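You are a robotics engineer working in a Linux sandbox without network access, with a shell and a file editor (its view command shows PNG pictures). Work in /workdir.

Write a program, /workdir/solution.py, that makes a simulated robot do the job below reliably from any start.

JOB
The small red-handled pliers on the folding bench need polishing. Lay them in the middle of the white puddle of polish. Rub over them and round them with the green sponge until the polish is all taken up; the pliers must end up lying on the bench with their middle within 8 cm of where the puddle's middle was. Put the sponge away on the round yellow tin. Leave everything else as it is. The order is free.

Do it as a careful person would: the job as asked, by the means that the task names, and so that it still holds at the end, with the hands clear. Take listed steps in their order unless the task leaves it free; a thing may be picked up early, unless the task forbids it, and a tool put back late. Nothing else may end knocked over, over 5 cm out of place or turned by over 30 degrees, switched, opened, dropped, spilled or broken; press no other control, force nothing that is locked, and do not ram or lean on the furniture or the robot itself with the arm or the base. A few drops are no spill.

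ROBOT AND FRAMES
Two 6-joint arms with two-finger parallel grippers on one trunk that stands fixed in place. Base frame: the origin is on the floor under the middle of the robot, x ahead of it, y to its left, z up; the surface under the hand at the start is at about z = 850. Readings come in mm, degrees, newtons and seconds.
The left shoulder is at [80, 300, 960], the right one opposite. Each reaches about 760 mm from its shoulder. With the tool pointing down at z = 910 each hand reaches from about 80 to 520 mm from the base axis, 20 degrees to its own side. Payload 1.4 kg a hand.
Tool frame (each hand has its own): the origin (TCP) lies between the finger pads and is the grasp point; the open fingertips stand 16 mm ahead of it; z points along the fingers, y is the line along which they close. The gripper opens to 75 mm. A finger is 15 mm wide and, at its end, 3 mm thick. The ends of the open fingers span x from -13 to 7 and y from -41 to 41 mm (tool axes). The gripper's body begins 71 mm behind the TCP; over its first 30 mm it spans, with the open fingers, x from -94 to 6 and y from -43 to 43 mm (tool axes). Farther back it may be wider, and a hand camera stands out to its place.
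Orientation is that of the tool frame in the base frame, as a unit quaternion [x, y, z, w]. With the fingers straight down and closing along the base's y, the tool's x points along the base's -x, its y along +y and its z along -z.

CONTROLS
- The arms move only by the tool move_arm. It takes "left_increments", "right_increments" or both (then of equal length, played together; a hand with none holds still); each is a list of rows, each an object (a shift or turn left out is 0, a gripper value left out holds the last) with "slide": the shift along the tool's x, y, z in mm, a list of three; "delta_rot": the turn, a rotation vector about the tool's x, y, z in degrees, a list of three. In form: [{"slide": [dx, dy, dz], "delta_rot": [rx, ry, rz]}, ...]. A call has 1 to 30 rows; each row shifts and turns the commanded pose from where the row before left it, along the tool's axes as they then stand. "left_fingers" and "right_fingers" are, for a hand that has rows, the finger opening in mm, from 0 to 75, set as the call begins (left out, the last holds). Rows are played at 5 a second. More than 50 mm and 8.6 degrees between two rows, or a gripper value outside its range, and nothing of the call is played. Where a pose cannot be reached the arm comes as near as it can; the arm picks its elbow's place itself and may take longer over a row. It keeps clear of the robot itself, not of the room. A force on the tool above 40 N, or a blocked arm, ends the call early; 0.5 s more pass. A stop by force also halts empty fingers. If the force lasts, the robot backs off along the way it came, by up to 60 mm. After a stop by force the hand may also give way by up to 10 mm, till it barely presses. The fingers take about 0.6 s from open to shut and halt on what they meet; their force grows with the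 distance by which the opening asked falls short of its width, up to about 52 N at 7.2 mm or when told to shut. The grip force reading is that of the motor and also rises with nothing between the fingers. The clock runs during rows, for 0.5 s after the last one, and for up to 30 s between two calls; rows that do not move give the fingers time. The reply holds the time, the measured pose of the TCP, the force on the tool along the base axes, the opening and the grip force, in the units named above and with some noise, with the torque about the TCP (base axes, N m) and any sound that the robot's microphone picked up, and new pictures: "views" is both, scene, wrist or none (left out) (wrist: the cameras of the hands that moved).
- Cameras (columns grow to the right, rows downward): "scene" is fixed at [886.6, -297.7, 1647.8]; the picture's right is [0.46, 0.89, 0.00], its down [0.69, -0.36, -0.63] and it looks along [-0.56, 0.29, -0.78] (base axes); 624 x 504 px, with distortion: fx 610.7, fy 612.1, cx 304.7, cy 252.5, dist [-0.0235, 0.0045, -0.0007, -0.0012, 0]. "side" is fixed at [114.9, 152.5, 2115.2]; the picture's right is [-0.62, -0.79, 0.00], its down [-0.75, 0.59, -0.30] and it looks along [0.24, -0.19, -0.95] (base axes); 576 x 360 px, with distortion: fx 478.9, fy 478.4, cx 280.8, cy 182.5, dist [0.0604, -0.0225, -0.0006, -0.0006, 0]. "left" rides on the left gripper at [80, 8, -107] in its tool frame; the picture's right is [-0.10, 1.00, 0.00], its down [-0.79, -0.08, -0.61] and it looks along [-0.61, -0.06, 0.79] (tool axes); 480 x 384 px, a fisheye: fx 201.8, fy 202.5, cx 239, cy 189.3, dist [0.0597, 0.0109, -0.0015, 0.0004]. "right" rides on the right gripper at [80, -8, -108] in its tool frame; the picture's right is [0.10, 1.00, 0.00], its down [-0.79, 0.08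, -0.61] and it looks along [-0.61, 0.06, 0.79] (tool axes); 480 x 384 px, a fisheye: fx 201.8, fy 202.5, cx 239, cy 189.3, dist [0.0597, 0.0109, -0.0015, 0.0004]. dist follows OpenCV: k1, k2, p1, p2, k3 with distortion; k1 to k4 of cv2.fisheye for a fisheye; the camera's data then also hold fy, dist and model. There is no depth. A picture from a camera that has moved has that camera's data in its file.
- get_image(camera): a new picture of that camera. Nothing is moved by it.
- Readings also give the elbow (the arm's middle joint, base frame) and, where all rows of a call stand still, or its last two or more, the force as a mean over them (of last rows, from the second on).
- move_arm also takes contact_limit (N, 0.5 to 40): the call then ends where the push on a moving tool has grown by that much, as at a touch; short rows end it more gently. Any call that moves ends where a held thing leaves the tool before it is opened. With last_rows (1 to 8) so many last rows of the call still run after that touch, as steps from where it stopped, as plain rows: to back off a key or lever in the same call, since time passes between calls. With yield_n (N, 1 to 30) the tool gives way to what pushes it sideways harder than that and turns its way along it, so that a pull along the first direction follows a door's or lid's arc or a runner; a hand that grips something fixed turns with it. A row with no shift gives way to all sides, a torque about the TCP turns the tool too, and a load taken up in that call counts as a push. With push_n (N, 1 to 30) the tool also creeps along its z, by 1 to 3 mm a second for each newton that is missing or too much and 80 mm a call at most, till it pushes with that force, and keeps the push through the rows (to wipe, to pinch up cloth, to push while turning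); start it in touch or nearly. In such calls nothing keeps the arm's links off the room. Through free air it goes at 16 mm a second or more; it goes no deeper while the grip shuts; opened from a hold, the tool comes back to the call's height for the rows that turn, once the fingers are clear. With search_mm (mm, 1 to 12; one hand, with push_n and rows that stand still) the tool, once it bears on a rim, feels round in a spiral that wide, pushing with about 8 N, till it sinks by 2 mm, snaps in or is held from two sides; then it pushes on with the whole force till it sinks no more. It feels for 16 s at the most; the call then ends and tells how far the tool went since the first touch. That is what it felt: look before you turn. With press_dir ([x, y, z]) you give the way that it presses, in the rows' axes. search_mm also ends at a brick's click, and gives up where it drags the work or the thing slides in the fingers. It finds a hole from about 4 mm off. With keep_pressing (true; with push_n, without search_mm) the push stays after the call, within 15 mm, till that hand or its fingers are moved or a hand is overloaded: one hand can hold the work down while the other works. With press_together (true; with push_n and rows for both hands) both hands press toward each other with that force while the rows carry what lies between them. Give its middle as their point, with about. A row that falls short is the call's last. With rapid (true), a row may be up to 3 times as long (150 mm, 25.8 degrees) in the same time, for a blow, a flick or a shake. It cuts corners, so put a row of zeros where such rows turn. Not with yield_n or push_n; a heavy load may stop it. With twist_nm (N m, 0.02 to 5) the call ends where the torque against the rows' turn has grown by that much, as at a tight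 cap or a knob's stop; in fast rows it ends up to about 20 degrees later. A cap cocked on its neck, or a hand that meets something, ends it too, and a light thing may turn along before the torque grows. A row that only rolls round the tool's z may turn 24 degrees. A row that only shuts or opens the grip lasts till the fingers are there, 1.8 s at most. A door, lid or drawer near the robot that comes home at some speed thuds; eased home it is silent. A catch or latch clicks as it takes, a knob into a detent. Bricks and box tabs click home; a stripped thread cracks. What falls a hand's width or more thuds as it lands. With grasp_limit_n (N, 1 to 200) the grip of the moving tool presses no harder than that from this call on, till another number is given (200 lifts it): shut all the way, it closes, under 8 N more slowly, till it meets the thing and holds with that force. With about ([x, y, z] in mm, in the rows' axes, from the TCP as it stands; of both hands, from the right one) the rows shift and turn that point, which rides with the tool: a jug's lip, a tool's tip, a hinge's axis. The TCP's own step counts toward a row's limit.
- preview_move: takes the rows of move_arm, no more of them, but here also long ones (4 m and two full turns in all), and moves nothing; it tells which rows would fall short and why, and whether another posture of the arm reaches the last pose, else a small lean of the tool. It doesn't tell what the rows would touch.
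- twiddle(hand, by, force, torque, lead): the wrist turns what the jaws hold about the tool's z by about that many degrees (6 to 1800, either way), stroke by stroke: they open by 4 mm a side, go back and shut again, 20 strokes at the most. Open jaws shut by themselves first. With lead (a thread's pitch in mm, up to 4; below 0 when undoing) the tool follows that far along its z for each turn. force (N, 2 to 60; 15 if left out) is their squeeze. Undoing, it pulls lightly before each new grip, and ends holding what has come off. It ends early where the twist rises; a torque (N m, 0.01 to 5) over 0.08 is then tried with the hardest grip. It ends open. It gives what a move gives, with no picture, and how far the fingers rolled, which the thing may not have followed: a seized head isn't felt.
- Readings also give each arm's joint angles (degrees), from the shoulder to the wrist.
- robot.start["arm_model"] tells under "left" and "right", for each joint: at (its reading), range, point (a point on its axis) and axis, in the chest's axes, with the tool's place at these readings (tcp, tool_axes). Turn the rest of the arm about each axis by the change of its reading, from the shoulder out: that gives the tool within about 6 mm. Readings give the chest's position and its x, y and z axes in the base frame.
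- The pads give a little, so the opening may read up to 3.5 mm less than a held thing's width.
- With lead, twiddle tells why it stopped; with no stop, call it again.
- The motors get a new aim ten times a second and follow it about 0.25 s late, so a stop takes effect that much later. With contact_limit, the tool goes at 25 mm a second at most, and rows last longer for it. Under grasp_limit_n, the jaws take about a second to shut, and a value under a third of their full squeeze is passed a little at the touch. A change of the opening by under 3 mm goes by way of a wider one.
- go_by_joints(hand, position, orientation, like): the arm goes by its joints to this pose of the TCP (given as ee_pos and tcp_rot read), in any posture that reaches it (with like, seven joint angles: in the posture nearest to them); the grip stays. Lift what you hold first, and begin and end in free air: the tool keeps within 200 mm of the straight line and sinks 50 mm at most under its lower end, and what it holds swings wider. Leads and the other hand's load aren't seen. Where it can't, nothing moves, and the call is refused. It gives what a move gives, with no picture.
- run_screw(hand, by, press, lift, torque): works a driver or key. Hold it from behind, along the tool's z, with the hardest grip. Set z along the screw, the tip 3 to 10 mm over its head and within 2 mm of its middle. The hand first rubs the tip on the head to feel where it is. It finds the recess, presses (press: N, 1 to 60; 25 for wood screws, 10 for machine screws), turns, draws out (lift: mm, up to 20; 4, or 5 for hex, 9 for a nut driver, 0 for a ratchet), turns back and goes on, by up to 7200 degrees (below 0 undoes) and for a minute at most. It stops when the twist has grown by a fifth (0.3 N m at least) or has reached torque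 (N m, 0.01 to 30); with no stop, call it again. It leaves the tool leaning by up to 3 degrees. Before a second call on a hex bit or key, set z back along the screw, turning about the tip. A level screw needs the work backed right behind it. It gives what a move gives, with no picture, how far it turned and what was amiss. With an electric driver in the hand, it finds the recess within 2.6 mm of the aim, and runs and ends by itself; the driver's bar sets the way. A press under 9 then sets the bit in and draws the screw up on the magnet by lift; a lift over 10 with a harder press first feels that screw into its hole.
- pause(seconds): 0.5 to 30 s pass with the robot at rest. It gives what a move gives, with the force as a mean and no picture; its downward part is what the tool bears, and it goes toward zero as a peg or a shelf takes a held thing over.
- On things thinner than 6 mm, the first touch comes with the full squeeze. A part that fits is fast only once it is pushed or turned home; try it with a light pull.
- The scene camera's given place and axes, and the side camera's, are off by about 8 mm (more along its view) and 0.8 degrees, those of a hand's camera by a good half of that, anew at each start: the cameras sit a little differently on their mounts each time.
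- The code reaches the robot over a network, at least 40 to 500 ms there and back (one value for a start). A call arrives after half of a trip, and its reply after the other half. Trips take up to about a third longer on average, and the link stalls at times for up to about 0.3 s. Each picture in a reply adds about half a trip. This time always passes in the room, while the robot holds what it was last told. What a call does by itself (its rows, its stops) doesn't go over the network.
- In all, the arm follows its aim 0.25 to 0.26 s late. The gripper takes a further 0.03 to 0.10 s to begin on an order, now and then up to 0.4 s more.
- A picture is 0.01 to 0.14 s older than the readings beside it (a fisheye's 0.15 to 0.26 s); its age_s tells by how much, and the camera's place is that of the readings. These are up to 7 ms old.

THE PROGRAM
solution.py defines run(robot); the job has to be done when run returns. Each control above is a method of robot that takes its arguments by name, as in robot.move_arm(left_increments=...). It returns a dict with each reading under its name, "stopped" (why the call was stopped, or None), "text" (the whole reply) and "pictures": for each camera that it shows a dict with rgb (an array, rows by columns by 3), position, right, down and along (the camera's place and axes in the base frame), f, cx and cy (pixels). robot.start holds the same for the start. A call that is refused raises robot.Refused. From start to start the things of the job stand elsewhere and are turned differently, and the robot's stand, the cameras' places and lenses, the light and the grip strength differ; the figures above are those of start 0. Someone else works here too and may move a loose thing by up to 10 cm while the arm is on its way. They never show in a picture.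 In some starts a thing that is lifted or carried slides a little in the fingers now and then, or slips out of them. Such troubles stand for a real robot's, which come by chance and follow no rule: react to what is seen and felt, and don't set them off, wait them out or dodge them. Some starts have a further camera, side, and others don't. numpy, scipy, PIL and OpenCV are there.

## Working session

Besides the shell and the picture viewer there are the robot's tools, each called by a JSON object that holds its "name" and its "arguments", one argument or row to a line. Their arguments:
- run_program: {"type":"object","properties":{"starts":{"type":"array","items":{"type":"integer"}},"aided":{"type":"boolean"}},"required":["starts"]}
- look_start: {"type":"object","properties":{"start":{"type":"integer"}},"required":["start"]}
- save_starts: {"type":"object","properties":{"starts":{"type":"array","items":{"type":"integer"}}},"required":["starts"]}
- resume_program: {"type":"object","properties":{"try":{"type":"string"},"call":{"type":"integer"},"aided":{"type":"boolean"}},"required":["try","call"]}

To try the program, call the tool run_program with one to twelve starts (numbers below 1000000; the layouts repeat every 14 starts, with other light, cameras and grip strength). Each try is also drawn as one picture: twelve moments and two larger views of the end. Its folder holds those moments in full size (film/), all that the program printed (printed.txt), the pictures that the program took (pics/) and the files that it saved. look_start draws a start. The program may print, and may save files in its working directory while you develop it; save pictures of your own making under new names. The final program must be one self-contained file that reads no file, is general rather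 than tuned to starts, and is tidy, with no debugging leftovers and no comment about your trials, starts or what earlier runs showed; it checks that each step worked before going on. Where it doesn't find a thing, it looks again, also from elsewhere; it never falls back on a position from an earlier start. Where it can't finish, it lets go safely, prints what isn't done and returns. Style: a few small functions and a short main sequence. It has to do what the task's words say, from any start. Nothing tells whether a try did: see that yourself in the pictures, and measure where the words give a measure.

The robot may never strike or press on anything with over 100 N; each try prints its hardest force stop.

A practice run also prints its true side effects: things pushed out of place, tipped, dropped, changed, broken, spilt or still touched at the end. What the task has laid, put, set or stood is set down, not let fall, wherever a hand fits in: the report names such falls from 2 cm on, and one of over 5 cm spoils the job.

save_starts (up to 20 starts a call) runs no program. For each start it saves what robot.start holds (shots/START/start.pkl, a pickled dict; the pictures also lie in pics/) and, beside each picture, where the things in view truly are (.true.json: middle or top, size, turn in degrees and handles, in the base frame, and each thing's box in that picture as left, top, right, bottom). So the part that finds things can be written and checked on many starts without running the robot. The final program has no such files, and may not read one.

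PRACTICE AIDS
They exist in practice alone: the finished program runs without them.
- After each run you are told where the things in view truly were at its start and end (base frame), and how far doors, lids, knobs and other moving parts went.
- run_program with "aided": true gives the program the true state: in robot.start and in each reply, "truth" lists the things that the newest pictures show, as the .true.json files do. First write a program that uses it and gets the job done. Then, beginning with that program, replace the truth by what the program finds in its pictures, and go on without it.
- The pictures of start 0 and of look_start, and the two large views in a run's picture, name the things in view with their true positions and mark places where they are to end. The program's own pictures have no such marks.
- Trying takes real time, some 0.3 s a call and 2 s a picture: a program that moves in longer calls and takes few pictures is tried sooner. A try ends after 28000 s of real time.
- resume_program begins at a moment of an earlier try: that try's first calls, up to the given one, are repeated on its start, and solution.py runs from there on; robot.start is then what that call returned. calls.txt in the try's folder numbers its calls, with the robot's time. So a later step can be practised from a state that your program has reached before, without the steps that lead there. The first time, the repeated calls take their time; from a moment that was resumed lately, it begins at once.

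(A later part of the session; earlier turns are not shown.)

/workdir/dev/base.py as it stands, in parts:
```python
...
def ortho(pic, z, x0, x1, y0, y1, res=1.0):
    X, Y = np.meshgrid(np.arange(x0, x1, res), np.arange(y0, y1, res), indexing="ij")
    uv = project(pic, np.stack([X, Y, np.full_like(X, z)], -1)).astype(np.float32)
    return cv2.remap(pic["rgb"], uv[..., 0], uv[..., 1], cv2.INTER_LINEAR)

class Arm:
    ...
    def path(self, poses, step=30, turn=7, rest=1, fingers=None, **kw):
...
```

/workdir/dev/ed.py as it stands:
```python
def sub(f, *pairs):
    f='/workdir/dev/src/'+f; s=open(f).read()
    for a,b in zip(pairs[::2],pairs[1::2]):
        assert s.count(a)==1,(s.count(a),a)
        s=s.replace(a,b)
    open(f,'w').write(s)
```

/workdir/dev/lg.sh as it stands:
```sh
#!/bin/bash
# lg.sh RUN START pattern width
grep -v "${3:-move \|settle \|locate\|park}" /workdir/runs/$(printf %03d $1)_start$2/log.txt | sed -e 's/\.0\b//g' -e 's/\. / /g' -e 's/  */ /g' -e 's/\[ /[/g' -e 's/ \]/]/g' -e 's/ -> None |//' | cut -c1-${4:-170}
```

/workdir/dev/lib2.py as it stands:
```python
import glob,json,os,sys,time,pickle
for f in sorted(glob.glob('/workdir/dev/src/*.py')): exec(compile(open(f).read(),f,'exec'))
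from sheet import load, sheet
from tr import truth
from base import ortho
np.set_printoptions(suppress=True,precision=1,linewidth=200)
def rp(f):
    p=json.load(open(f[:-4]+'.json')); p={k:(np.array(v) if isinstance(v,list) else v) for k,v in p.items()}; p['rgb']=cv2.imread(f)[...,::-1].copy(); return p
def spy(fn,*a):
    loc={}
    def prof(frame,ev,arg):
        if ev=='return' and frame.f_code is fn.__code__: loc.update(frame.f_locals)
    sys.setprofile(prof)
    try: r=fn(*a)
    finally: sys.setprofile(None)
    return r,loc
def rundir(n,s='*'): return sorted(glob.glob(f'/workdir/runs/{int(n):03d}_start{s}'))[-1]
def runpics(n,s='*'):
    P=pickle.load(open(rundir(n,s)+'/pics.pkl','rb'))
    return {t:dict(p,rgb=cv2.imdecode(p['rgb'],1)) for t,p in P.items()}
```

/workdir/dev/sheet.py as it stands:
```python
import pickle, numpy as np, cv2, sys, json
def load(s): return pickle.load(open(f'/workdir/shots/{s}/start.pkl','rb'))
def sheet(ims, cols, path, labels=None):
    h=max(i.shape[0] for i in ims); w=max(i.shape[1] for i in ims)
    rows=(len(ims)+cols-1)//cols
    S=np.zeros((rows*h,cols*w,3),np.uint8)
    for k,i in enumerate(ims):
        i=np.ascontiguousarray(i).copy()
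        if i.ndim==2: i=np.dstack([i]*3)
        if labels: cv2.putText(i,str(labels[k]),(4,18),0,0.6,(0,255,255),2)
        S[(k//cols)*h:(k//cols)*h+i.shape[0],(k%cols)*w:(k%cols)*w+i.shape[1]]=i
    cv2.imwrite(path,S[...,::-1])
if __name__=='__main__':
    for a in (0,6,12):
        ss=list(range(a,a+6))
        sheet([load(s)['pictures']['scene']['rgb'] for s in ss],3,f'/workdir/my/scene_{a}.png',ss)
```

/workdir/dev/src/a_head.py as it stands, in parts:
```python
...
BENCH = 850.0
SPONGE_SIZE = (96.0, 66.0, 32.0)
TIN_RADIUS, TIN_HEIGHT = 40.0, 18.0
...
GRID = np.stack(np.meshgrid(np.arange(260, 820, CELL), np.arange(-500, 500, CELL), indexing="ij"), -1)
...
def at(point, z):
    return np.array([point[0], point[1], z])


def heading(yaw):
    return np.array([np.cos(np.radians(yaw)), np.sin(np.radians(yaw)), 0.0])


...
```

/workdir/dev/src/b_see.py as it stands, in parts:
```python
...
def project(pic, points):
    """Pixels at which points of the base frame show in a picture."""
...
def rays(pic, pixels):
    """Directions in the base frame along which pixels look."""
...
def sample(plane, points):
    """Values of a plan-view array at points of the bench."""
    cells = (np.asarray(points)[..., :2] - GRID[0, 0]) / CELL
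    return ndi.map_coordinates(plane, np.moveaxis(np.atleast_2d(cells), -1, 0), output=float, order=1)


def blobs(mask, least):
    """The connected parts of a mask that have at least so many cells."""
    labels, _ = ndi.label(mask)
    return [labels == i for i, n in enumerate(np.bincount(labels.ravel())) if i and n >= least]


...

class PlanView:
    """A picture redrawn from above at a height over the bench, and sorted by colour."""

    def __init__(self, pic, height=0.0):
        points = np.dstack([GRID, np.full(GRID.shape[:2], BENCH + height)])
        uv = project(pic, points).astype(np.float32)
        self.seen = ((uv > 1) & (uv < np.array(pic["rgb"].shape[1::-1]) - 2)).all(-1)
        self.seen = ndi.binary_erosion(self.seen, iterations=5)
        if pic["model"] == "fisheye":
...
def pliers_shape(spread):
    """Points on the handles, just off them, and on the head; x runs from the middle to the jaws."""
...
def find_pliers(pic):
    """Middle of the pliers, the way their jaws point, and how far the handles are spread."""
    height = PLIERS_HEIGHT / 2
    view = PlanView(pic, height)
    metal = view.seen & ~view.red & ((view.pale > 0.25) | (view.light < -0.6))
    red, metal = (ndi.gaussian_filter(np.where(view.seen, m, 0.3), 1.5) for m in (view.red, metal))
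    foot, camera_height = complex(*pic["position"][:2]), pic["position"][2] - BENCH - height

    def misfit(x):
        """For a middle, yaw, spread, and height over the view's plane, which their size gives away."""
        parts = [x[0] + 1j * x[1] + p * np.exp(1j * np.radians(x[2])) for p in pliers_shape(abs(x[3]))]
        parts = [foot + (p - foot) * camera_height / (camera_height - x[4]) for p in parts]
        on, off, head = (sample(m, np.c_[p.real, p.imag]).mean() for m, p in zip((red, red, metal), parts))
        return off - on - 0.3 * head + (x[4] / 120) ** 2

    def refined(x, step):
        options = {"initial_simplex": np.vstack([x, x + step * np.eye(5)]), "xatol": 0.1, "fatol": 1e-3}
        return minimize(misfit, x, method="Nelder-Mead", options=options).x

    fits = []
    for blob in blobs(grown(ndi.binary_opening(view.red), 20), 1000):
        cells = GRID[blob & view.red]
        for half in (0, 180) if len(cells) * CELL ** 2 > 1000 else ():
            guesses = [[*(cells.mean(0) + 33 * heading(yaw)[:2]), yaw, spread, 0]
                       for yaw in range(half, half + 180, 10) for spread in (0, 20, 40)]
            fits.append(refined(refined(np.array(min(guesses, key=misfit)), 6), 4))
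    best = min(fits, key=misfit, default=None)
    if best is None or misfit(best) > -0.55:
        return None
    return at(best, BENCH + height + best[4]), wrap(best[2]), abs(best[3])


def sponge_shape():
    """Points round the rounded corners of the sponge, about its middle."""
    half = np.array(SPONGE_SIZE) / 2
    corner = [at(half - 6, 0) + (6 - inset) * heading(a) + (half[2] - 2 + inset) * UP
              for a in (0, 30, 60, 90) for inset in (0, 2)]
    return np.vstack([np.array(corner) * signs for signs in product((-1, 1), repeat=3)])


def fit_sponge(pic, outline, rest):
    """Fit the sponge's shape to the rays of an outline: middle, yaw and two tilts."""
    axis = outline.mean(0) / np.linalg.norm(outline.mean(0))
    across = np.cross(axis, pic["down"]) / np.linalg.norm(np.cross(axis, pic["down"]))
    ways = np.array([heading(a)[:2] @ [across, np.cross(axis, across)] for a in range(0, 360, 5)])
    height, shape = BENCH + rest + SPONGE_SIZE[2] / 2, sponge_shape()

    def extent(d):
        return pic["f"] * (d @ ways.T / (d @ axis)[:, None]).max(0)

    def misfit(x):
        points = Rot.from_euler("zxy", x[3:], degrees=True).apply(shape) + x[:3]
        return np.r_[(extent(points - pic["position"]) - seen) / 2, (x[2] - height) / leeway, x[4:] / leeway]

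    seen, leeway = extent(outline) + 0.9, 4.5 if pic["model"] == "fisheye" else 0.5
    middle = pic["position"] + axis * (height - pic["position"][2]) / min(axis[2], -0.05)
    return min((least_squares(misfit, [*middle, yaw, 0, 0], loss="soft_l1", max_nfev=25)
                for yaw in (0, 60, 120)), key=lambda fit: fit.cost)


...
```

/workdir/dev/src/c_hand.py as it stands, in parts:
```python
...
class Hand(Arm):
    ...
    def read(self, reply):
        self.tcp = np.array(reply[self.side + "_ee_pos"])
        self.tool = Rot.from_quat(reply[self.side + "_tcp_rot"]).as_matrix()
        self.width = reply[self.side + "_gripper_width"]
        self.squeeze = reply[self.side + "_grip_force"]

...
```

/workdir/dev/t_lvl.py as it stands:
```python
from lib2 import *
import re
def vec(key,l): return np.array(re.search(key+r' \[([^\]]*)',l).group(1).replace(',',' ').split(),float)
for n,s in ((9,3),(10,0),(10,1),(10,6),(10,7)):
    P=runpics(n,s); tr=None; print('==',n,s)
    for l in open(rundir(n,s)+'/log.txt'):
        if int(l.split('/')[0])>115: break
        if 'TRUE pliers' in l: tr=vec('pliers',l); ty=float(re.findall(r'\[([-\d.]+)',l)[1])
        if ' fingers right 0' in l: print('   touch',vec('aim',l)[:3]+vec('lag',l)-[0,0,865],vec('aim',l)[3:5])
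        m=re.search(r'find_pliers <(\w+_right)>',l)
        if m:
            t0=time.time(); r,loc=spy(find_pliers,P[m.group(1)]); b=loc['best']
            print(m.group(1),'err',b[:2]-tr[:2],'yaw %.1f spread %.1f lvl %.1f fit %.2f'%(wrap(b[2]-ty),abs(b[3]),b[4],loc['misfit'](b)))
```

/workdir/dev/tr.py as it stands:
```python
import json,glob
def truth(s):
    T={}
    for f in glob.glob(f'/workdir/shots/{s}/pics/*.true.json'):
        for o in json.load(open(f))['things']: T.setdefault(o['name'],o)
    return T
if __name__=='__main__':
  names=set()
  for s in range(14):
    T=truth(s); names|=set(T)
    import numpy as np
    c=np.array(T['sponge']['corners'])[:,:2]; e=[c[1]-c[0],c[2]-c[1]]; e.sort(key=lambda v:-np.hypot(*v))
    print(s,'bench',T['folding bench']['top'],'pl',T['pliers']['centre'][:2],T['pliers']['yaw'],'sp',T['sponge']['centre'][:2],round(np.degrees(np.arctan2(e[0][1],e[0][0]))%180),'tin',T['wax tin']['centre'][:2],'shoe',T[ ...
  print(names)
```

```bash
cd /workdir/dev; python3 - <<'EOF'
from lib2 import *
P=runpics(10,1); ims=[]
L=(('54_right',(546,-3,57)),('56_right',(546,-3,57)),('58_right',(546,-3,57)),('70_right',(514,-35,54)),('103_right',(522,-27,52)),('107_right',(522,-27,52)),('86_scene',(514,-35,54)),('91_right',(514,-35,54)))
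for t,tr in L:
    p=P[t]; r,loc=spy(find_pliers,p); out=[]
    for lv in (-10,0,10,20,30):
        x=loc['best'].copy(); h=loc['camera_height']; c=p['position'][:2]
        x[:2]=c+(x[:2]-c)*(h-lv)/(h-x[4])
        f=minimize(lambda y:loc['misfit'](np.r_[y,lv]),x[:4],method='Nelder-Mead',options={'initial_simplex':np.vstack([x[:4],x[:4]+5*np.eye(4)])})
        out.append('%.2f/%.0f'%(f.fun,abs(f.x[3])))
    print(t,out,p['position'])
    im=ortho(p,858,r[0][0]-120,r[0][0]+120,r[0][1]-120,r[0][1]+120,0.7).copy()
    M=cv2.getRotationMatrix2D((171,171),-r[1],1); im=cv2.warpAffine(im,M,im.shape[1::-1])
    for s,col in zip(pliers_shape(0),((0,255,0),(0,0,255),(0,255,255))):
        for q in s: cv2.circle(im,(int((q.imag+120)/.7),int((q.real+120)/.7)),1,col,-1)
    ims.append(im)
sheet(ims,4,'/workdir/my/a.png',[l[0] for l in L])
EOF
```

```text
54_right ['-0.86/6', '-0.92/4', '-0.96/2', '-0.98/0', '-0.97/0'] [ 470.  -101.8 1002.4]
56_right ['-0.83/5', '-0.83/3', '-0.83/1', '-0.77/0', '-0.60/0'] [501.5 -76.2 965.7]
58_right ['-0.80/6', '-0.89/3', '-0.84/0', '-0.66/0', '-0.40/11'] [504.6 -76.2 933.3]
70_right ['-0.76/4', '-0.78/2', '-0.77/0', '-0.69/0', '-0.54/0'] [ 455.7 -104.1  972.2]
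103_right ['-0.91/3', '-0.90/1', '-0.88/0', '-0.80/0', '-0.66/0'] [463.2 -99.4 998.9]
107_right ['-0.88/4', '-0.95/2', '-0.98/0', '-0.99/0', '-0.69/0'] [ 442.2 -140.   981.9]
86_scene ['-1.04/1', '-1.04/0', '-1.03/0', '-0.99/0', '-0.94/0'] [ 823.7 -343.  1685.5]
91_right ['-0.84/4', '-0.92/1', '-1.00/0', '-0.79/0', '-0.53/0'] [ 453.6 -121.9  955.3]
```

View /workdir/my/a.png

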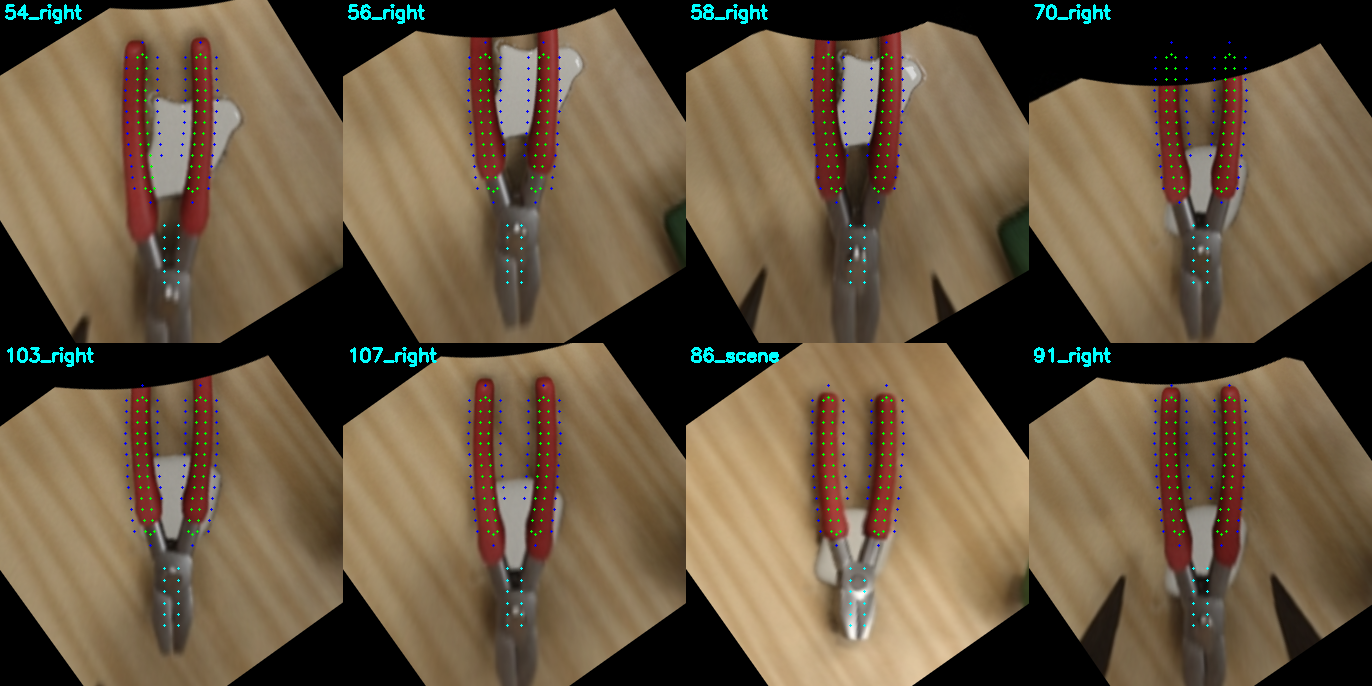

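```bash
cd /workdir/dev; cat > /tmp/e.py <<'EOF'
import sys,re; sys.path.insert(0,'/workdir/dev')
from ed import sub
s=open('/workdir/dev/src/b_see.py').read()
a=s.index('    def misfit(x):\n        """For a middle'); b=s.index('    def refined')
s=s[:a]+'''    def misfit(x):
        """For a middle, yaw and spread, and the height and slope that a misread camera pose lends them."""
        middle, shares = complex(*x[:2]), []
        for plane, part in zip((red, red, metal), pliers_shape(abs(x[3]))):
            reach = middle + part * np.exp(1j * np.radians(x[2])) - foot
            rise = x[4] + np.radians(x[5]) * (abs(reach) - abs(middle - foot))
            shown = foot + reach * camera_height / (camera_height - rise)
            shares.append(sample(plane, np.c_[shown.real, shown.imag]).mean())
        return np.dot(shares, (-1, 1, -0.3)) + (x[4] / 150) ** 2 + (x[5] / 60) ** 2

'''+s[b:]
s=s.replace('step * np.eye(5)','step * np.eye(6)').replace('yaw, spread, 0]','yaw, spread, 0, 0]')
open('/workdir/dev/src/b_see.py','w').write(s)
EOF
python3 /tmp/e.py; sed -i "s/'err',b\[:2\]-tr\[:2\],/'err',(b[:2]-tr[:2])@np.c_[heading(ty),heading(ty+90)][:2],'slope %.1f t %.2f'%(b[5],time.time()-t0),/" t_lvl.py; python3 t_lvl.py | cut -c1-90;  python3 - <<'EOF'
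from lib2 import *
import re
ims=[];lab=[]
for s in (0,6,7):
    P=runpics(10,s); L=open(rundir(10,s)+'/log.txt').read()
    tags=re.findall(r'find_tin <(\w+_left)>',L)[:1]+re.findall(r'find_sponge <(\w+_left)> 18',L)[:1]+list(P)[-2:]
    print([l for l in L.split('\n') if re.search('find_tin <\w+_left|find_sponge <\w+> 18',l)])
    for t in tags:
        im=P[t]['rgb']
        if 'left' not in t:
            u,v=project(P[t],np.array(truth(s)['wax tin']['centre'])).astype(int); im=cv2.getRectSubPix(im,(150,120),(int(u),int(v)))
        ims.append(cv2.resize(im,(360,288))); lab.append(t)
sheet(ims,4,'/workdir/my/a.png',lab)
EOF
```

```text
== 9 3
23_right err [6.2 8.4] slope -4.1 t 0.50 yaw -2.8 spread 0.0 lvl -4.0 fit -0.96
25_right err [-1.9  8.3] slope -1.1 t 0.50 yaw -3.1 spread 0.0 lvl 1.2 fit -0.95
   touch [ 417.9 -165.7   -3.1] [-20.8  30. ]
42_right err [-5.2 10.4] slope -0.3 t 0.55 yaw -3.5 spread 0.0 lvl 2.7 fit -0.95
64_right err [-9.7 10.4] slope -0.3 t 0.52 yaw -3.2 spread 0.0 lvl 1.9 fit -0.95
67_right err [-8.6  8.7] slope 1.3 t 0.43 yaw -3.0 spread 0.0 lvl -1.6 fit -0.82
   touch [ 467.9 -115.2   -3.7] [51. 40.]
== 10 0
16_right err [5.9 8.5] slope -1.0 t 0.47 yaw -0.8 spread 0.0 lvl 3.0 fit -0.98
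18_right err [1.3 7.2] slope -0.1 t 0.49 yaw -1.1 spread 0.0 lvl 5.7 fit -0.89
   touch [ 447.5 -245.8    3.1] [ 2.1 30. ]
30_right err [7. 8.] slope 2.6 t 0.44 yaw -1.2 spread 0.0 lvl 5.2 fit -1.01
50_right err [5.3 7.3] slope 3.1 t 0.55 yaw -1.0 spread 0.0 lvl 7.9 fit -1.00
52_right err [5.2 7.3] slope 3.5 t 0.67 yaw -1.2 spread 0.0 lvl 7.3 fit -0.95
   touch [ 545.4 -179.     3.7] [47.4 35. ]
67_right err [4.9 7.8] slope 3.3 t 0.42 yaw -0.6 spread 0.0 lvl 7.7 fit -1.00
70_right err [3.6 7.5] slope 3.4 t 0.56 yaw -0.8 spread 0.0 lvl 7.9 fit -1.00
   touch [ 545.1 -178.5    3.5] [47.8 35. ]
== 10 1
16_right err [-6.5  8.9] slope 1.5 t 0.48 yaw 1.1 spread 0.0 lvl 11.0 fit -0.98
18_right err [-4.1  9.6] slope 2.4 t 0.51 yaw -1.2 spread 5.9 lvl 14.3 fit -1.10
24_right err [-3.9  7.7] slope 0.7 t 0.42 yaw -1.2 spread 6.3 lvl 4.7 fit -1.07
26_right err [-2.4 11.2] slope 1.8 t 0.49 yaw -1.6 spread 6.0 lvl 6.7 fit -1.08
   touch [ 482.3 -233.8    6. ] [-29.3  20. ]
37_right err [-4.2 24.9] slope -1.5 t 0.42 yaw 1.9 spread 0.7 lvl 3.4 fit -0.99
41_right err [-8.1  8.4] slope -0.4 t 0.49 yaw 1.5 spread 0.0 lvl 2.9 fit -1.04
43_right err [-8.2  6. ] slope 2.9 t 0.49 yaw 1.1 spread 0.0 lvl 5.6 fit -1.08
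   touch [ 486.8 -219.6    4.4] [-71.6  30. ]
54_right err [23.4 -1.8] slope 7.1 t 1.25 yaw 1.8 spread 0.0 lvl 26.9 fit -1.09
56_right err [51.9 -3.2] slope -11.4 t 0.47 yaw 1.9 spread 0.0 lvl 0.6 fit -0.94
58_right err [38.4  2.6] slope -5.8 t 0.42 yaw 3.1 spread 0.0 lvl 3.4 fit -0.98
   touch [568.8  34.7  14.5] [58.3 40. ]
70_right err [45.   4.2] slope -13.8 t 0.37 yaw 0.9 spread 0.0 lvl -6.6 fit -0.79
89_right err [17.6  4.8] slope 1.6 t 0.47 yaw 2.0 spread 0.0 lvl 8.8 fit -1.06
91_right err [14.1  6.4] slope 4.2 t 0.53 yaw 1.8 spread 0.0 lvl 10.1 fit -1.04
   touch [522.5  -8.   10.7] [55.6 30. ]
103_right err [41.2  3. ] slope -9.6 t 1.00 yaw 2.2 spread 0.5 lvl -5.5 fit -0.94
107_right err [9.9 4.7] slope 5.4 t 0.73 yaw 2.4 spread 0.0 lvl 15.5 fit -1.07
109_right err [31.3  7.7] slope -1.9 t 0.42 yaw 2.9 spread 0.0 lvl 6.6 fit -0.96
   touch [515.4 -24.5  11.5] [54.7 35. ]
== 10 6
17_right err [-2.5  5.3] slope -1.5 t 0.39 yaw -2.2 spread 0.0 lvl 1.1 fit -0.95
19_right err [-3.6  6.7] slope -0.6 t 0.43 yaw -2.6 spread 0.2 lvl -1.1 fit -0.98
   touch [ 467.7 -260.4    5.5] [10.5 30. ]
31_right err [-4.8  6.9] slope -1.9 t 0.40 yaw -2.8 spread 0.2 lvl -1.5 fit -0.94
35_right err [-7.  12.6] slope -3.9 t 0.69 yaw -2.7 spread 0.0 lvl -6.8 fit -0.98
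37_right err [-7.8 11. ] slope -2.5 t 0.86 yaw -3.0 spread 0.0 lvl -5.7 fit -1.00
   touch [ 434.2 -153.4    1.1] [-61.1  30. ]
49_right err [ 5.1 12.4] slope 1.8 t 1.19 yaw -1.5 spread 0.0 lvl 2.5 fit -1.04
69_right err [ 0.8 11.7] slope 3.4 t 1.25 yaw -1.6 spread 0.0 lvl 6.3 fit -1.03
71_right err [ 0.5 11.6] slope 3.6 t 0.66 yaw -1.9 spread 0.0 lvl 5.2 fit -0.97
   touch [507.2 -14.5   7.4] [56.3 35. ]
91_right err [ 7.2 11.6] slope 2.4 t 0.48 yaw -2.8 spread 0.0 lvl 1.3 fit -1.03
95_right err [10.2 10.9] slope 1.2 t 0.46 yaw -3.1 spread 0.0 lvl -0.5 fit -1.01
   touch [569.2 -18.4   9.2] [45.6 30. ]
111_right err [33.7 13.2] slope -13.4 t 0.69 yaw 0.8 spread 0.8 lvl -18.8 fit -0.89
== 10 7
16_right err [10.1  4.4] slope 0.2 t 0.37 yaw 0.8 spread 0.0 lvl 0.0 fit -1.05
20_right err [10.6 10.9] slope 0.9 t 0.44 yaw -0.6 spread 0.0 lvl 2.0 fit -0.97
22_right err [ 6.9 12.1] slope 1.2 t 0.38 yaw -0.8 spread 0.0 lvl 4.2 fit -0.97
   touch [431.  -81.8   5.7] [ 1.5 30. ]
33_right err [13.1  6.3] slope -1.5 t 0.49 yaw -0.0 spread 0.0 lvl 1.6 fit -0.96
51_right err [7.4 4.4] slope 0.9 t 0.71 yaw -0.7 spread 0.0 lvl 4.2 fit -0.99
53_right err [6.5 4.7] slope 1.6 t 0.55 yaw -1.4 spread 0.0 lvl 4.0 fit -0.93
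   touch [497.7 -47.6   4.4] [54.2 35. ]
['116/203/512   find_tin <116_left> -> None', '124/215/541   find_sponge <124_left> 18.0 -> ([690.   13.9 889.2],153.5,rot[-1.3  7.1  0.1])', '126/220/545     find_sponge <126_scene> 18.0 -> ([687.9  29.5 883.7],-23.4,rot[-0.3 -0.2 -0. ])']
['257/443/1290   find_tin <257_left> -> [545. 241. 868.]', '264/452/1327   find_sponge <264_left> 18.0 -> ([550.9 247.5 880.1],-5.1,rot[ 0.3 -1.2  0. ])', '266/455/1334     find_sponge <266_scene> 18.0 -> ([548.8 253.3 883.8],-5.4,rot[-0.  -0.1 -0. ])']
['98/193/457   find_tin <98_left> -> [686.7 128.7 868. ]', '105/206/482   find_sponge <105_left> 18.0 -> ([692.6 134.2 880.8],-14.0,rot[ 0.3  0.4 -0. ])', '107/210/486     find_sponge <107_scene> 18.0 -> ([693.9 148.2 883.7],163.5,rot[ 0.1 -0.1  0. ])']<stdin>:7: SyntaxWarning: invalid escape sequence '\w'
```

View /workdir/my/a.png

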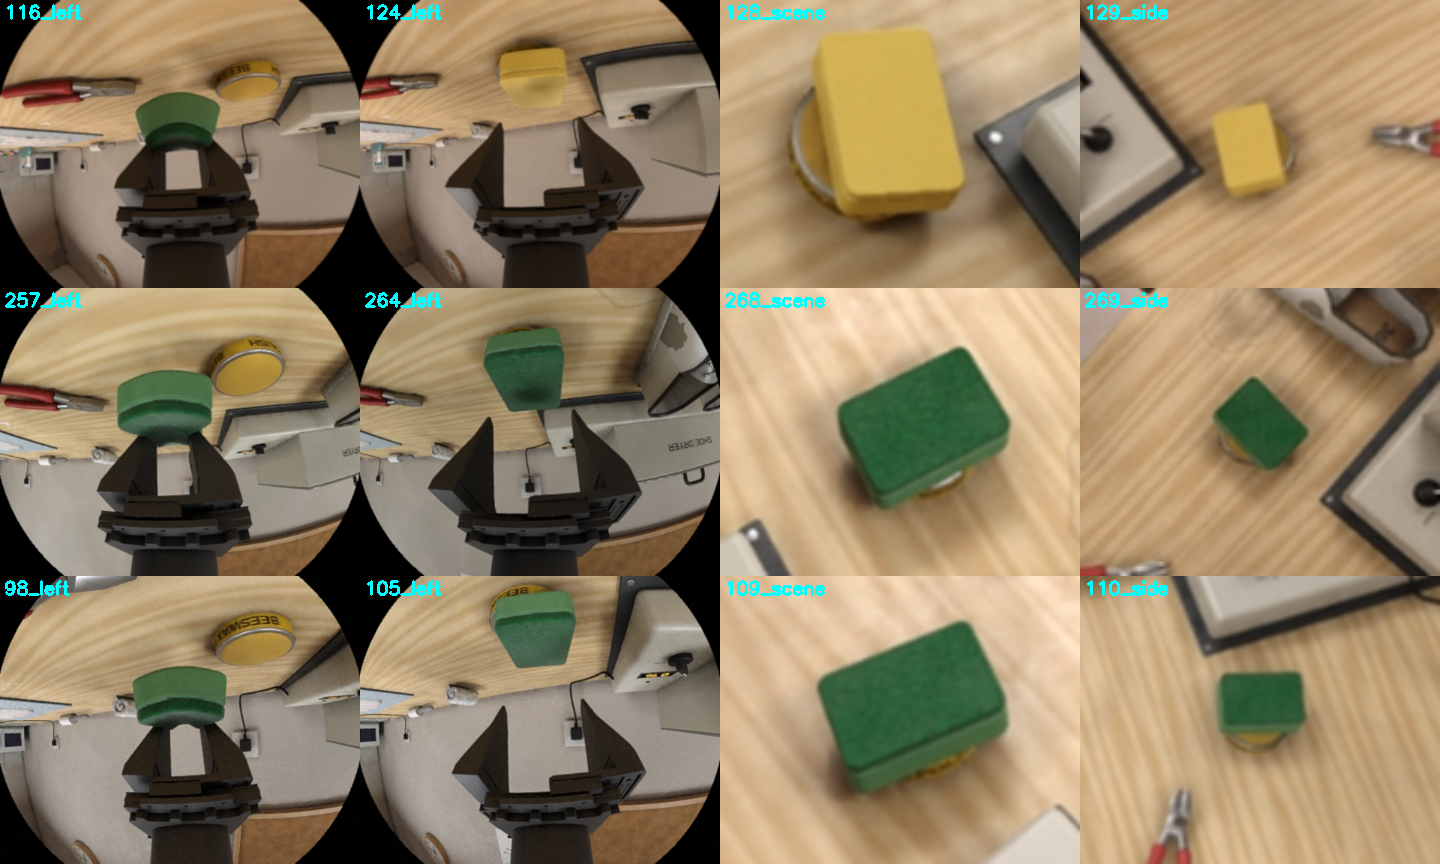

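```bash
cd /workdir/dev; cat > /tmp/e.py <<'EOF'
import sys,re; sys.path.insert(0,'/workdir/dev')
from ed import sub
sub('b_see.py','''    red, metal = (ndi.gaussian_filter(np.where(view.seen, m, 0.3), 1.5) for m in (view.red, metal))
''','''    # How red or metallic each cell is; where the camera sees nothing, about what the pliers would give.
    planes = [ndi.gaussian_filter(np.where(view.seen, mask, unseen), 1.5)
              for mask, unseen in ((view.red, 0.75), (view.red, 0.15), (metal, 0.6))]
''','zip((red, red, metal), pliers_shape','zip(planes, pliers_shape')
s=open('/workdir/dev/src/b_see.py').read()
a=s.index('def fit_sponge')
s=s[:a]+'''def fit_solid(pic, outline, shape, height):
    """Fit a convex shape with its middle at about a height to the rays of an outline: middle, yaw, two tilts."""
    axis = outline.mean(0) / np.linalg.norm(outline.mean(0))
    across = np.cross(axis, pic["down"]) / np.linalg.norm(np.cross(axis, pic["down"]))
    ways = np.array([heading(a)[:2] @ [across, np.cross(axis, across)] for a in range(0, 360, 5)])

    def extent(d):
        return pic["f"] * (d @ ways.T / (d @ axis)[:, None]).max(0)

    def misfit(x):
        points = Rot.from_euler("zxy", x[3:], degrees=True).apply(shape) + x[:3]
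        return np.r_[(extent(points - pic["position"]) - seen) / 2, (x[2] - height) / leeway, x[4:] / leeway]

    seen, leeway = extent(outline) + 0.9, 4.5 if pic["model"] == "fisheye" else 0.5
    middle = pic["position"] + axis * (height - pic["position"][2]) / min(axis[2], -0.05)
    return min((least_squares(misfit, [*middle, yaw, 0, 0], loss="soft_l1", max_nfev=25)
                for yaw in (0, 60, 120)), key=lambda fit: fit.cost)


def find_solid(pic, colours, shape, height):
    """Middle, yaw and tilt of the patch of one of the colours whose outline fits a shape best."""
    rgb = cv2.GaussianBlur(pic["rgb"].astype(np.float32), (0, 0), 0.7) * PlanView(pic).gain
    best, found = 2.0 if pic["model"] == "fisheye" else 6.0, None
    masks = (ndi.binary_closing(ndi.binary_opening(has_colour(rgb)), iterations=5) for has_colour in colours)
    for blob in (blob for mask in masks for blob in sorted(blobs(mask, 150), key=np.sum)[-3:]):
        outline = max(cv2.findContours(np.uint8(blob), cv2.RETR_EXTERNAL, cv2.CHAIN_APPROX_NONE)[0], key=len)
        fit = fit_solid(pic, rays(pic, outline), shape, BENCH + height)
        error = 2 * np.sqrt(np.mean(fit.fun ** 2)) * np.linalg.norm(fit.x[:3] - pic["position"]) / pic["f"]
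        if error < best and (fit.x[:2] > GRID[0, 0]).all() and (fit.x[:2] < GRID[-1, -1]).all():
            best, found = error, (fit.x[:3], fit.x[3], Rot.from_euler("xy", fit.x[4:], degrees=True).as_matrix())
    return found


def find_sponge(pic, rest=0.0):
    """Middle, yaw and tilt of the sponge lying at a height over the bench. After use it can look yellow."""
    return find_solid(pic, (is_green, is_yellow), sponge_shape(), rest + SPONGE_SIZE[2] / 2)


def find_tin_closely(pic):
    """Middle of the lid, from the outline of the whole tin as a hand's camera sees it."""
    shape = [at((TIN_RADIUS - 1.5) * heading(a), z) for a in range(0, 360, 10) for z in (-TIN_HEIGHT, -1)]
    found = find_solid(pic, (is_amber,), shape, TIN_HEIGHT)
    return None if found is None else found[0]


'''
s=s.replace('''class PlanView:''','''def is_amber(rgb):
    r, g, b = np.moveaxis(rgb, -1, 0)
    return (b < 0.5 * g) & (g > 0.62 * r) & (g < 0.9 * r) & (r > 80)


class PlanView:''')
open('/workdir/dev/src/b_see.py','w').write(s)
EOF
python3 /tmp/e.py; python3 t_lvl.py | cut -c1-90 | grep -A22 "== 10 1" | tail -13;  python3 - <<'EOF'
from lib2 import *
ims=[];lab=[]
for n,s,t in ((10,0,'116_left'),(10,6,'257_left'),(10,7,'98_left'),(9,3,'181_left'),(9,3,'185_left')):
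    p=runpics(n,s)[t]
    shape = [at((TIN_RADIUS - 1.5) * heading(a), z) for a in range(0, 360, 10) for z in (-TIN_HEIGHT, -1)]
    r,loc=spy(find_solid,p,(is_amber,),shape,18)
    print(t,r and (r[0],Rot.from_matrix(r[2]).as_rotvec(degrees=True)),loc['error'],truth(s)['wax tin']['centre'])
    im=p['rgb'].copy(); m=is_amber(loc['rgb']); im[m^ndi.binary_erosion(m)]=(0,0,255); ims.append(im[:200]); lab.append(t)
P=runpics(10,7); import re
for t in re.findall(r'find_polish <(\w+_left)>',open(rundir(10,7)+'/log.txt').read())[:7]: ims.append(P[t]['rgb'][:200].copy()); lab.append(t)
sheet(ims,3,'/workdir/my/a.png',lab)
EOF
./lg.sh 10 7 "stops so\|settle \|locate\|park\|touch_down\|retire\|draw_sp\|let_go\|polish_left\|look \|right\|pliers" 150 | awk -F/ '($1>=36&&$1<=86)'
```

```text
54_right err [23.6 -1.8] slope 7.2 t 1.61 yaw 1.8 spread 0.0 lvl 26.5 fit -1.09
56_right err [28.1 -3.3] slope 0.4 t 0.63 yaw 2.6 spread 0.0 lvl 13.8 fit -1.01
58_right err [36.5  2.4] slope -5.6 t 0.52 yaw 3.2 spread 0.0 lvl 4.3 fit -1.02
   touch [568.8  34.7  14.5] [58.3 40. ]
70_right err [18.   4.2] slope 1.1 t 0.49 yaw 1.4 spread 0.0 lvl 10.1 fit -1.01
89_right err [16.   4.7] slope 2.6 t 0.48 yaw 1.8 spread 0.0 lvl 9.7 fit -1.09
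91_right err [12.   6.1] slope 5.4 t 0.46 yaw 1.5 spread 0.0 lvl 11.0 fit -1.07
   touch [522.5  -8.   10.7] [55.6 30. ]
103_right err [22.7  2.8] slope -0.2 t 1.34 yaw 2.7 spread 0.0 lvl 8.7 fit -1.05
107_right err [9.9 4.6] slope 5.5 t 0.51 yaw 2.3 spread 0.1 lvl 15.4 fit -1.07
109_right err [31.3  7.7] slope -1.9 t 0.72 yaw 2.9 spread 0.0 lvl 6.6 fit -0.96
   touch [515.4 -24.5  11.5] [54.7 35. ]
== 10 6
116_left (array([688.7,  10. , 879.7]), array([ 2.2, -2.5,  0. ])) 1.190253517988334 [687.0, 18.0, 859.0]
257_left (array([537.4, 236.7, 867.7]), array([ 0.3, -0.9,  0. ])) 1.0088087326752389 [545.0, 241.0, 859.0]
98_left (array([680.2, 127.8, 870.6]), array([ 0.1,  2. , -0. ])) 1.0960418367953335 [684.0, 131.0, 859.0]
181_left (array([602.2, 127. , 871.2]), array([-3.7,  3.4,  0.1])) 1.0897167986416791 [613.0, 130.0, 859.0]
185_left (array([601.6, 126.4, 872. ]), array([-0.2,  8.2,  0. ])) 1.4134214467754047 [613.0, 130.0, 859.0]
36/56/90 find_tin <36_scene> -> [691.3 140.7 868]
36/56/90 plan_sponge [486.9 147 865.8] 9.8 [691.3 140.7 868]
36/56/90 plan_sponge -> ((6,8,0,49,0),9.8)
37/60/93 move left aim [481 146 965 9.8 49 0] lag [-4 0.4 -0.8] w 75.1 sq 0 F [-4.4, 2.7, -0.3]
38/62/94 move left aim [481 146 948.8 9.8 49 0] lag [1.3 -1.3 3.9] w 75.1 sq 0 F [0.2, 0.2, 2.5]
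39/63/96 find_sponge <39_left> -> ([490 138 864.9],11.1,rot[-0.1 -0.3 -0])
40/64/98 move left aim [484.1 136.9 907 11.1 49 0] lag [1.9 -0.5 4.5] w 75.1 sq 0.2 F [-1.2, 1, 0.2]
41/65/99 find_sponge <41_left> -> ([488 136.3 866.2],11.1,rot[-0.4 0.5 0])
42/67/101 move left aim [480.2 135.5 893.7 11.1 49 0] lag [2.5 -1.2 6.6] w 75.1 sq 0 F [-0.3, 0, 2.4]
43/68/103 move left aim [479.7 136.4 884.4 11.1 49 0] lag [1.5 -0.8 4.4] w 75.1 sq 0 F [1, 0.3, 0.8]
44/69/105 move left aim [480.6 135.9 877.6 11.1 49 0] lag [1.6 -1.2 4.6] w 75.1 sq 0.1 F [-0.3, 0.5, 2.4]
45/71/107 move left aim [480.6 136.4 869.4 11.1 49 0] lag [1.2 -1.5 4.1] w 75.1 sq 0.1 F [-0.7, 0.6, 1.1]
46/74/112 TRUE sponge [485, 138, 867] [885]
46/74/112 fingers left 28 aim [480.6 136.4 869.4 11.1 49 0] lag [4.1 -1.2 5.8] w 28.9 sq 13.1 F [-1.8, 0, 2]
47/77/120 TRUE sponge [406, 90, 904] [924]
47/77/120 move left aim [405.2 87.6 916 -33 49 0] lag [0.9 0.4 -2.6] w 28.9 sq 12.3 F [1.1, -1.3, -0.2]
57/91/161 TRUE sponge [406, 90, 905] [924]
58/94/167 TRUE sponge [406, 89, 905] [924]
58/94/167 rub ((30,0),(72,0),(30,0),(72,0),(45,0)) 16
59/96/174 TRUE sponge [534, 32, 910] [930]
59/96/174 move left aim [533.5 28 916 -33 49 0] lag [0.8 1.6 3.7] w 28.9 sq 12.5 F [-4.9, 3.1, -0.3]
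60/102/193 TRUE sponge [539, 43, 904] [923]
60/102/193 move left aim [541.7 40.6 924 -33 49 0] lag [-2.5 -0.5 -10.2] w 28.9 sq 12 F [0.3, 0, -2.6]
60/102/193 rub ((55,78),(15,78),(55,78))
61/103/199 TRUE sponge [612, 8, 913] [933]
61/103/199 move left aim [612.5 6.5 916 -33 49 0] lag [-1.3 -1.4 7.3] w 28.9 sq 12 F [-7.4, 1.9, -1.2]
62/108/213 TRUE sponge [612, 9, 898] [918]
62/108/213 move left aim [612.5 6.5 924 -33 49 0] lag [-1.4 0.1 -14.5] w 28.9 sq 12.2 F [1.3, -0.2, -2.7]
62/108/213 rub ((55,-78),(15,-78),(55,-78))
63/111/220 TRUE sponge [482, 93, 901] [921]
63/111/220 move left aim [481.7 91.5 916 -33 49 0] lag [1.1 1.3 -6.3] w 28.9 sq 12 F [3.7, -2.1, -0.6]
64/116/234 TRUE sponge [477, 90, 907] [927]
64/116/234 move left aim [481.7 91.5 924 -33 49 0] lag [-3.5 -1.3 -7.5] w 28.9 sq 12.3 F [0.2, -0.7, -2.7]
64/116/234 wipe_up 
64/116/234 take_both 
65/117/240 TRUE sponge [405, 90, 905] [925]
65/117/240 move left aim [405.2 87.6 916 -33 49 0] lag [-0.1 1.4 -0.9] w 28.9 sq 11.5 F [5.1, -2.6, 0.2]
68/123/255 TRUE sponge [404, 90, 905] [925]
70/127/265 TRUE sponge [559, -18, 913] [934]
70/127/265 move left aim [554.9 -21.6 922 -33 49 0] lag [1.6 -1.1 2.7] w 28.9 sq 12 F [-6, 3.2, -0.2]
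71/128/269 find_polish <71_left> arr(280, 500) -> arr(676, 2)
71/128/269 rub arr(8, 2)
72/130/273 TRUE sponge [518, 7, 897] [917]
72/130/273 move left aim [517.1 2.9 916 -33 49 0] lag [-0.9 0.4 -7.8] w 28.9 sq 12 F [7.8, -6, -0.7]
73/136/293 TRUE sponge [515, -29, 869] [889]
74/142/309 TRUE sponge [520, 12, 902] [922]
74/142/309 move left aim [517.1 2.9 924 -33 49 0] lag [1.2 4.8 -10.2] w 28.9 sq 12.1 F [-0.1, 1, -2.3]
75/143/314 TRUE sponge [559, -12, 914] [934]
75/143/314 move left aim [554.9 -21.6 922 -33 49 0] lag [0.9 4.7 3.3] w 28.9 sq 12 F [-5.9, 3.6, -0.2]
76/144/318 find_polish <76_left> arr(280, 500) -> []
76/144/318 rub arr(8, 2)
77/146/324 TRUE sponge [519, 12, 898] [918]
77/146/324 move left aim [517.1 2.9 916 -33 49 0] lag [0.1 4.3 -6.8] w 28.9 sq 11.7 F [5, -3.1, 0.9]
78/152/344 TRUE sponge [515, -29, 869] [889]
79/158/357 TRUE sponge [519, 14, 902] [922]
79/158/357 move left aim [517.1 2.9 924 -33 49 0] lag [0.1 6 -10.6] w 28.9 sq 12.4 F [0.4, 0.9, -2.5]
80/159/360 TRUE sponge [557, -12, 914] [934]
80/159/360 move left aim [554.9 -21.6 922 -33 49 0] lag [-0.3 5.2 2.9] w 28.9 sq 12.3 F [-5, 3.4, -0.8]
81/160/364 find_polish <81_left> arr(280, 500) -> []
82/163/371 TRUE sponge [406, 88, 904] [925]
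82/163/371 move left aim [405.2 87.6 916 -33 49 0] lag [1.3 0.5 -1.9] w 28.9 sq 11.5 F [2.5, -1.6, 0.2]
85/166/379 TRUE sponge [406, 88, 904] [924]
```

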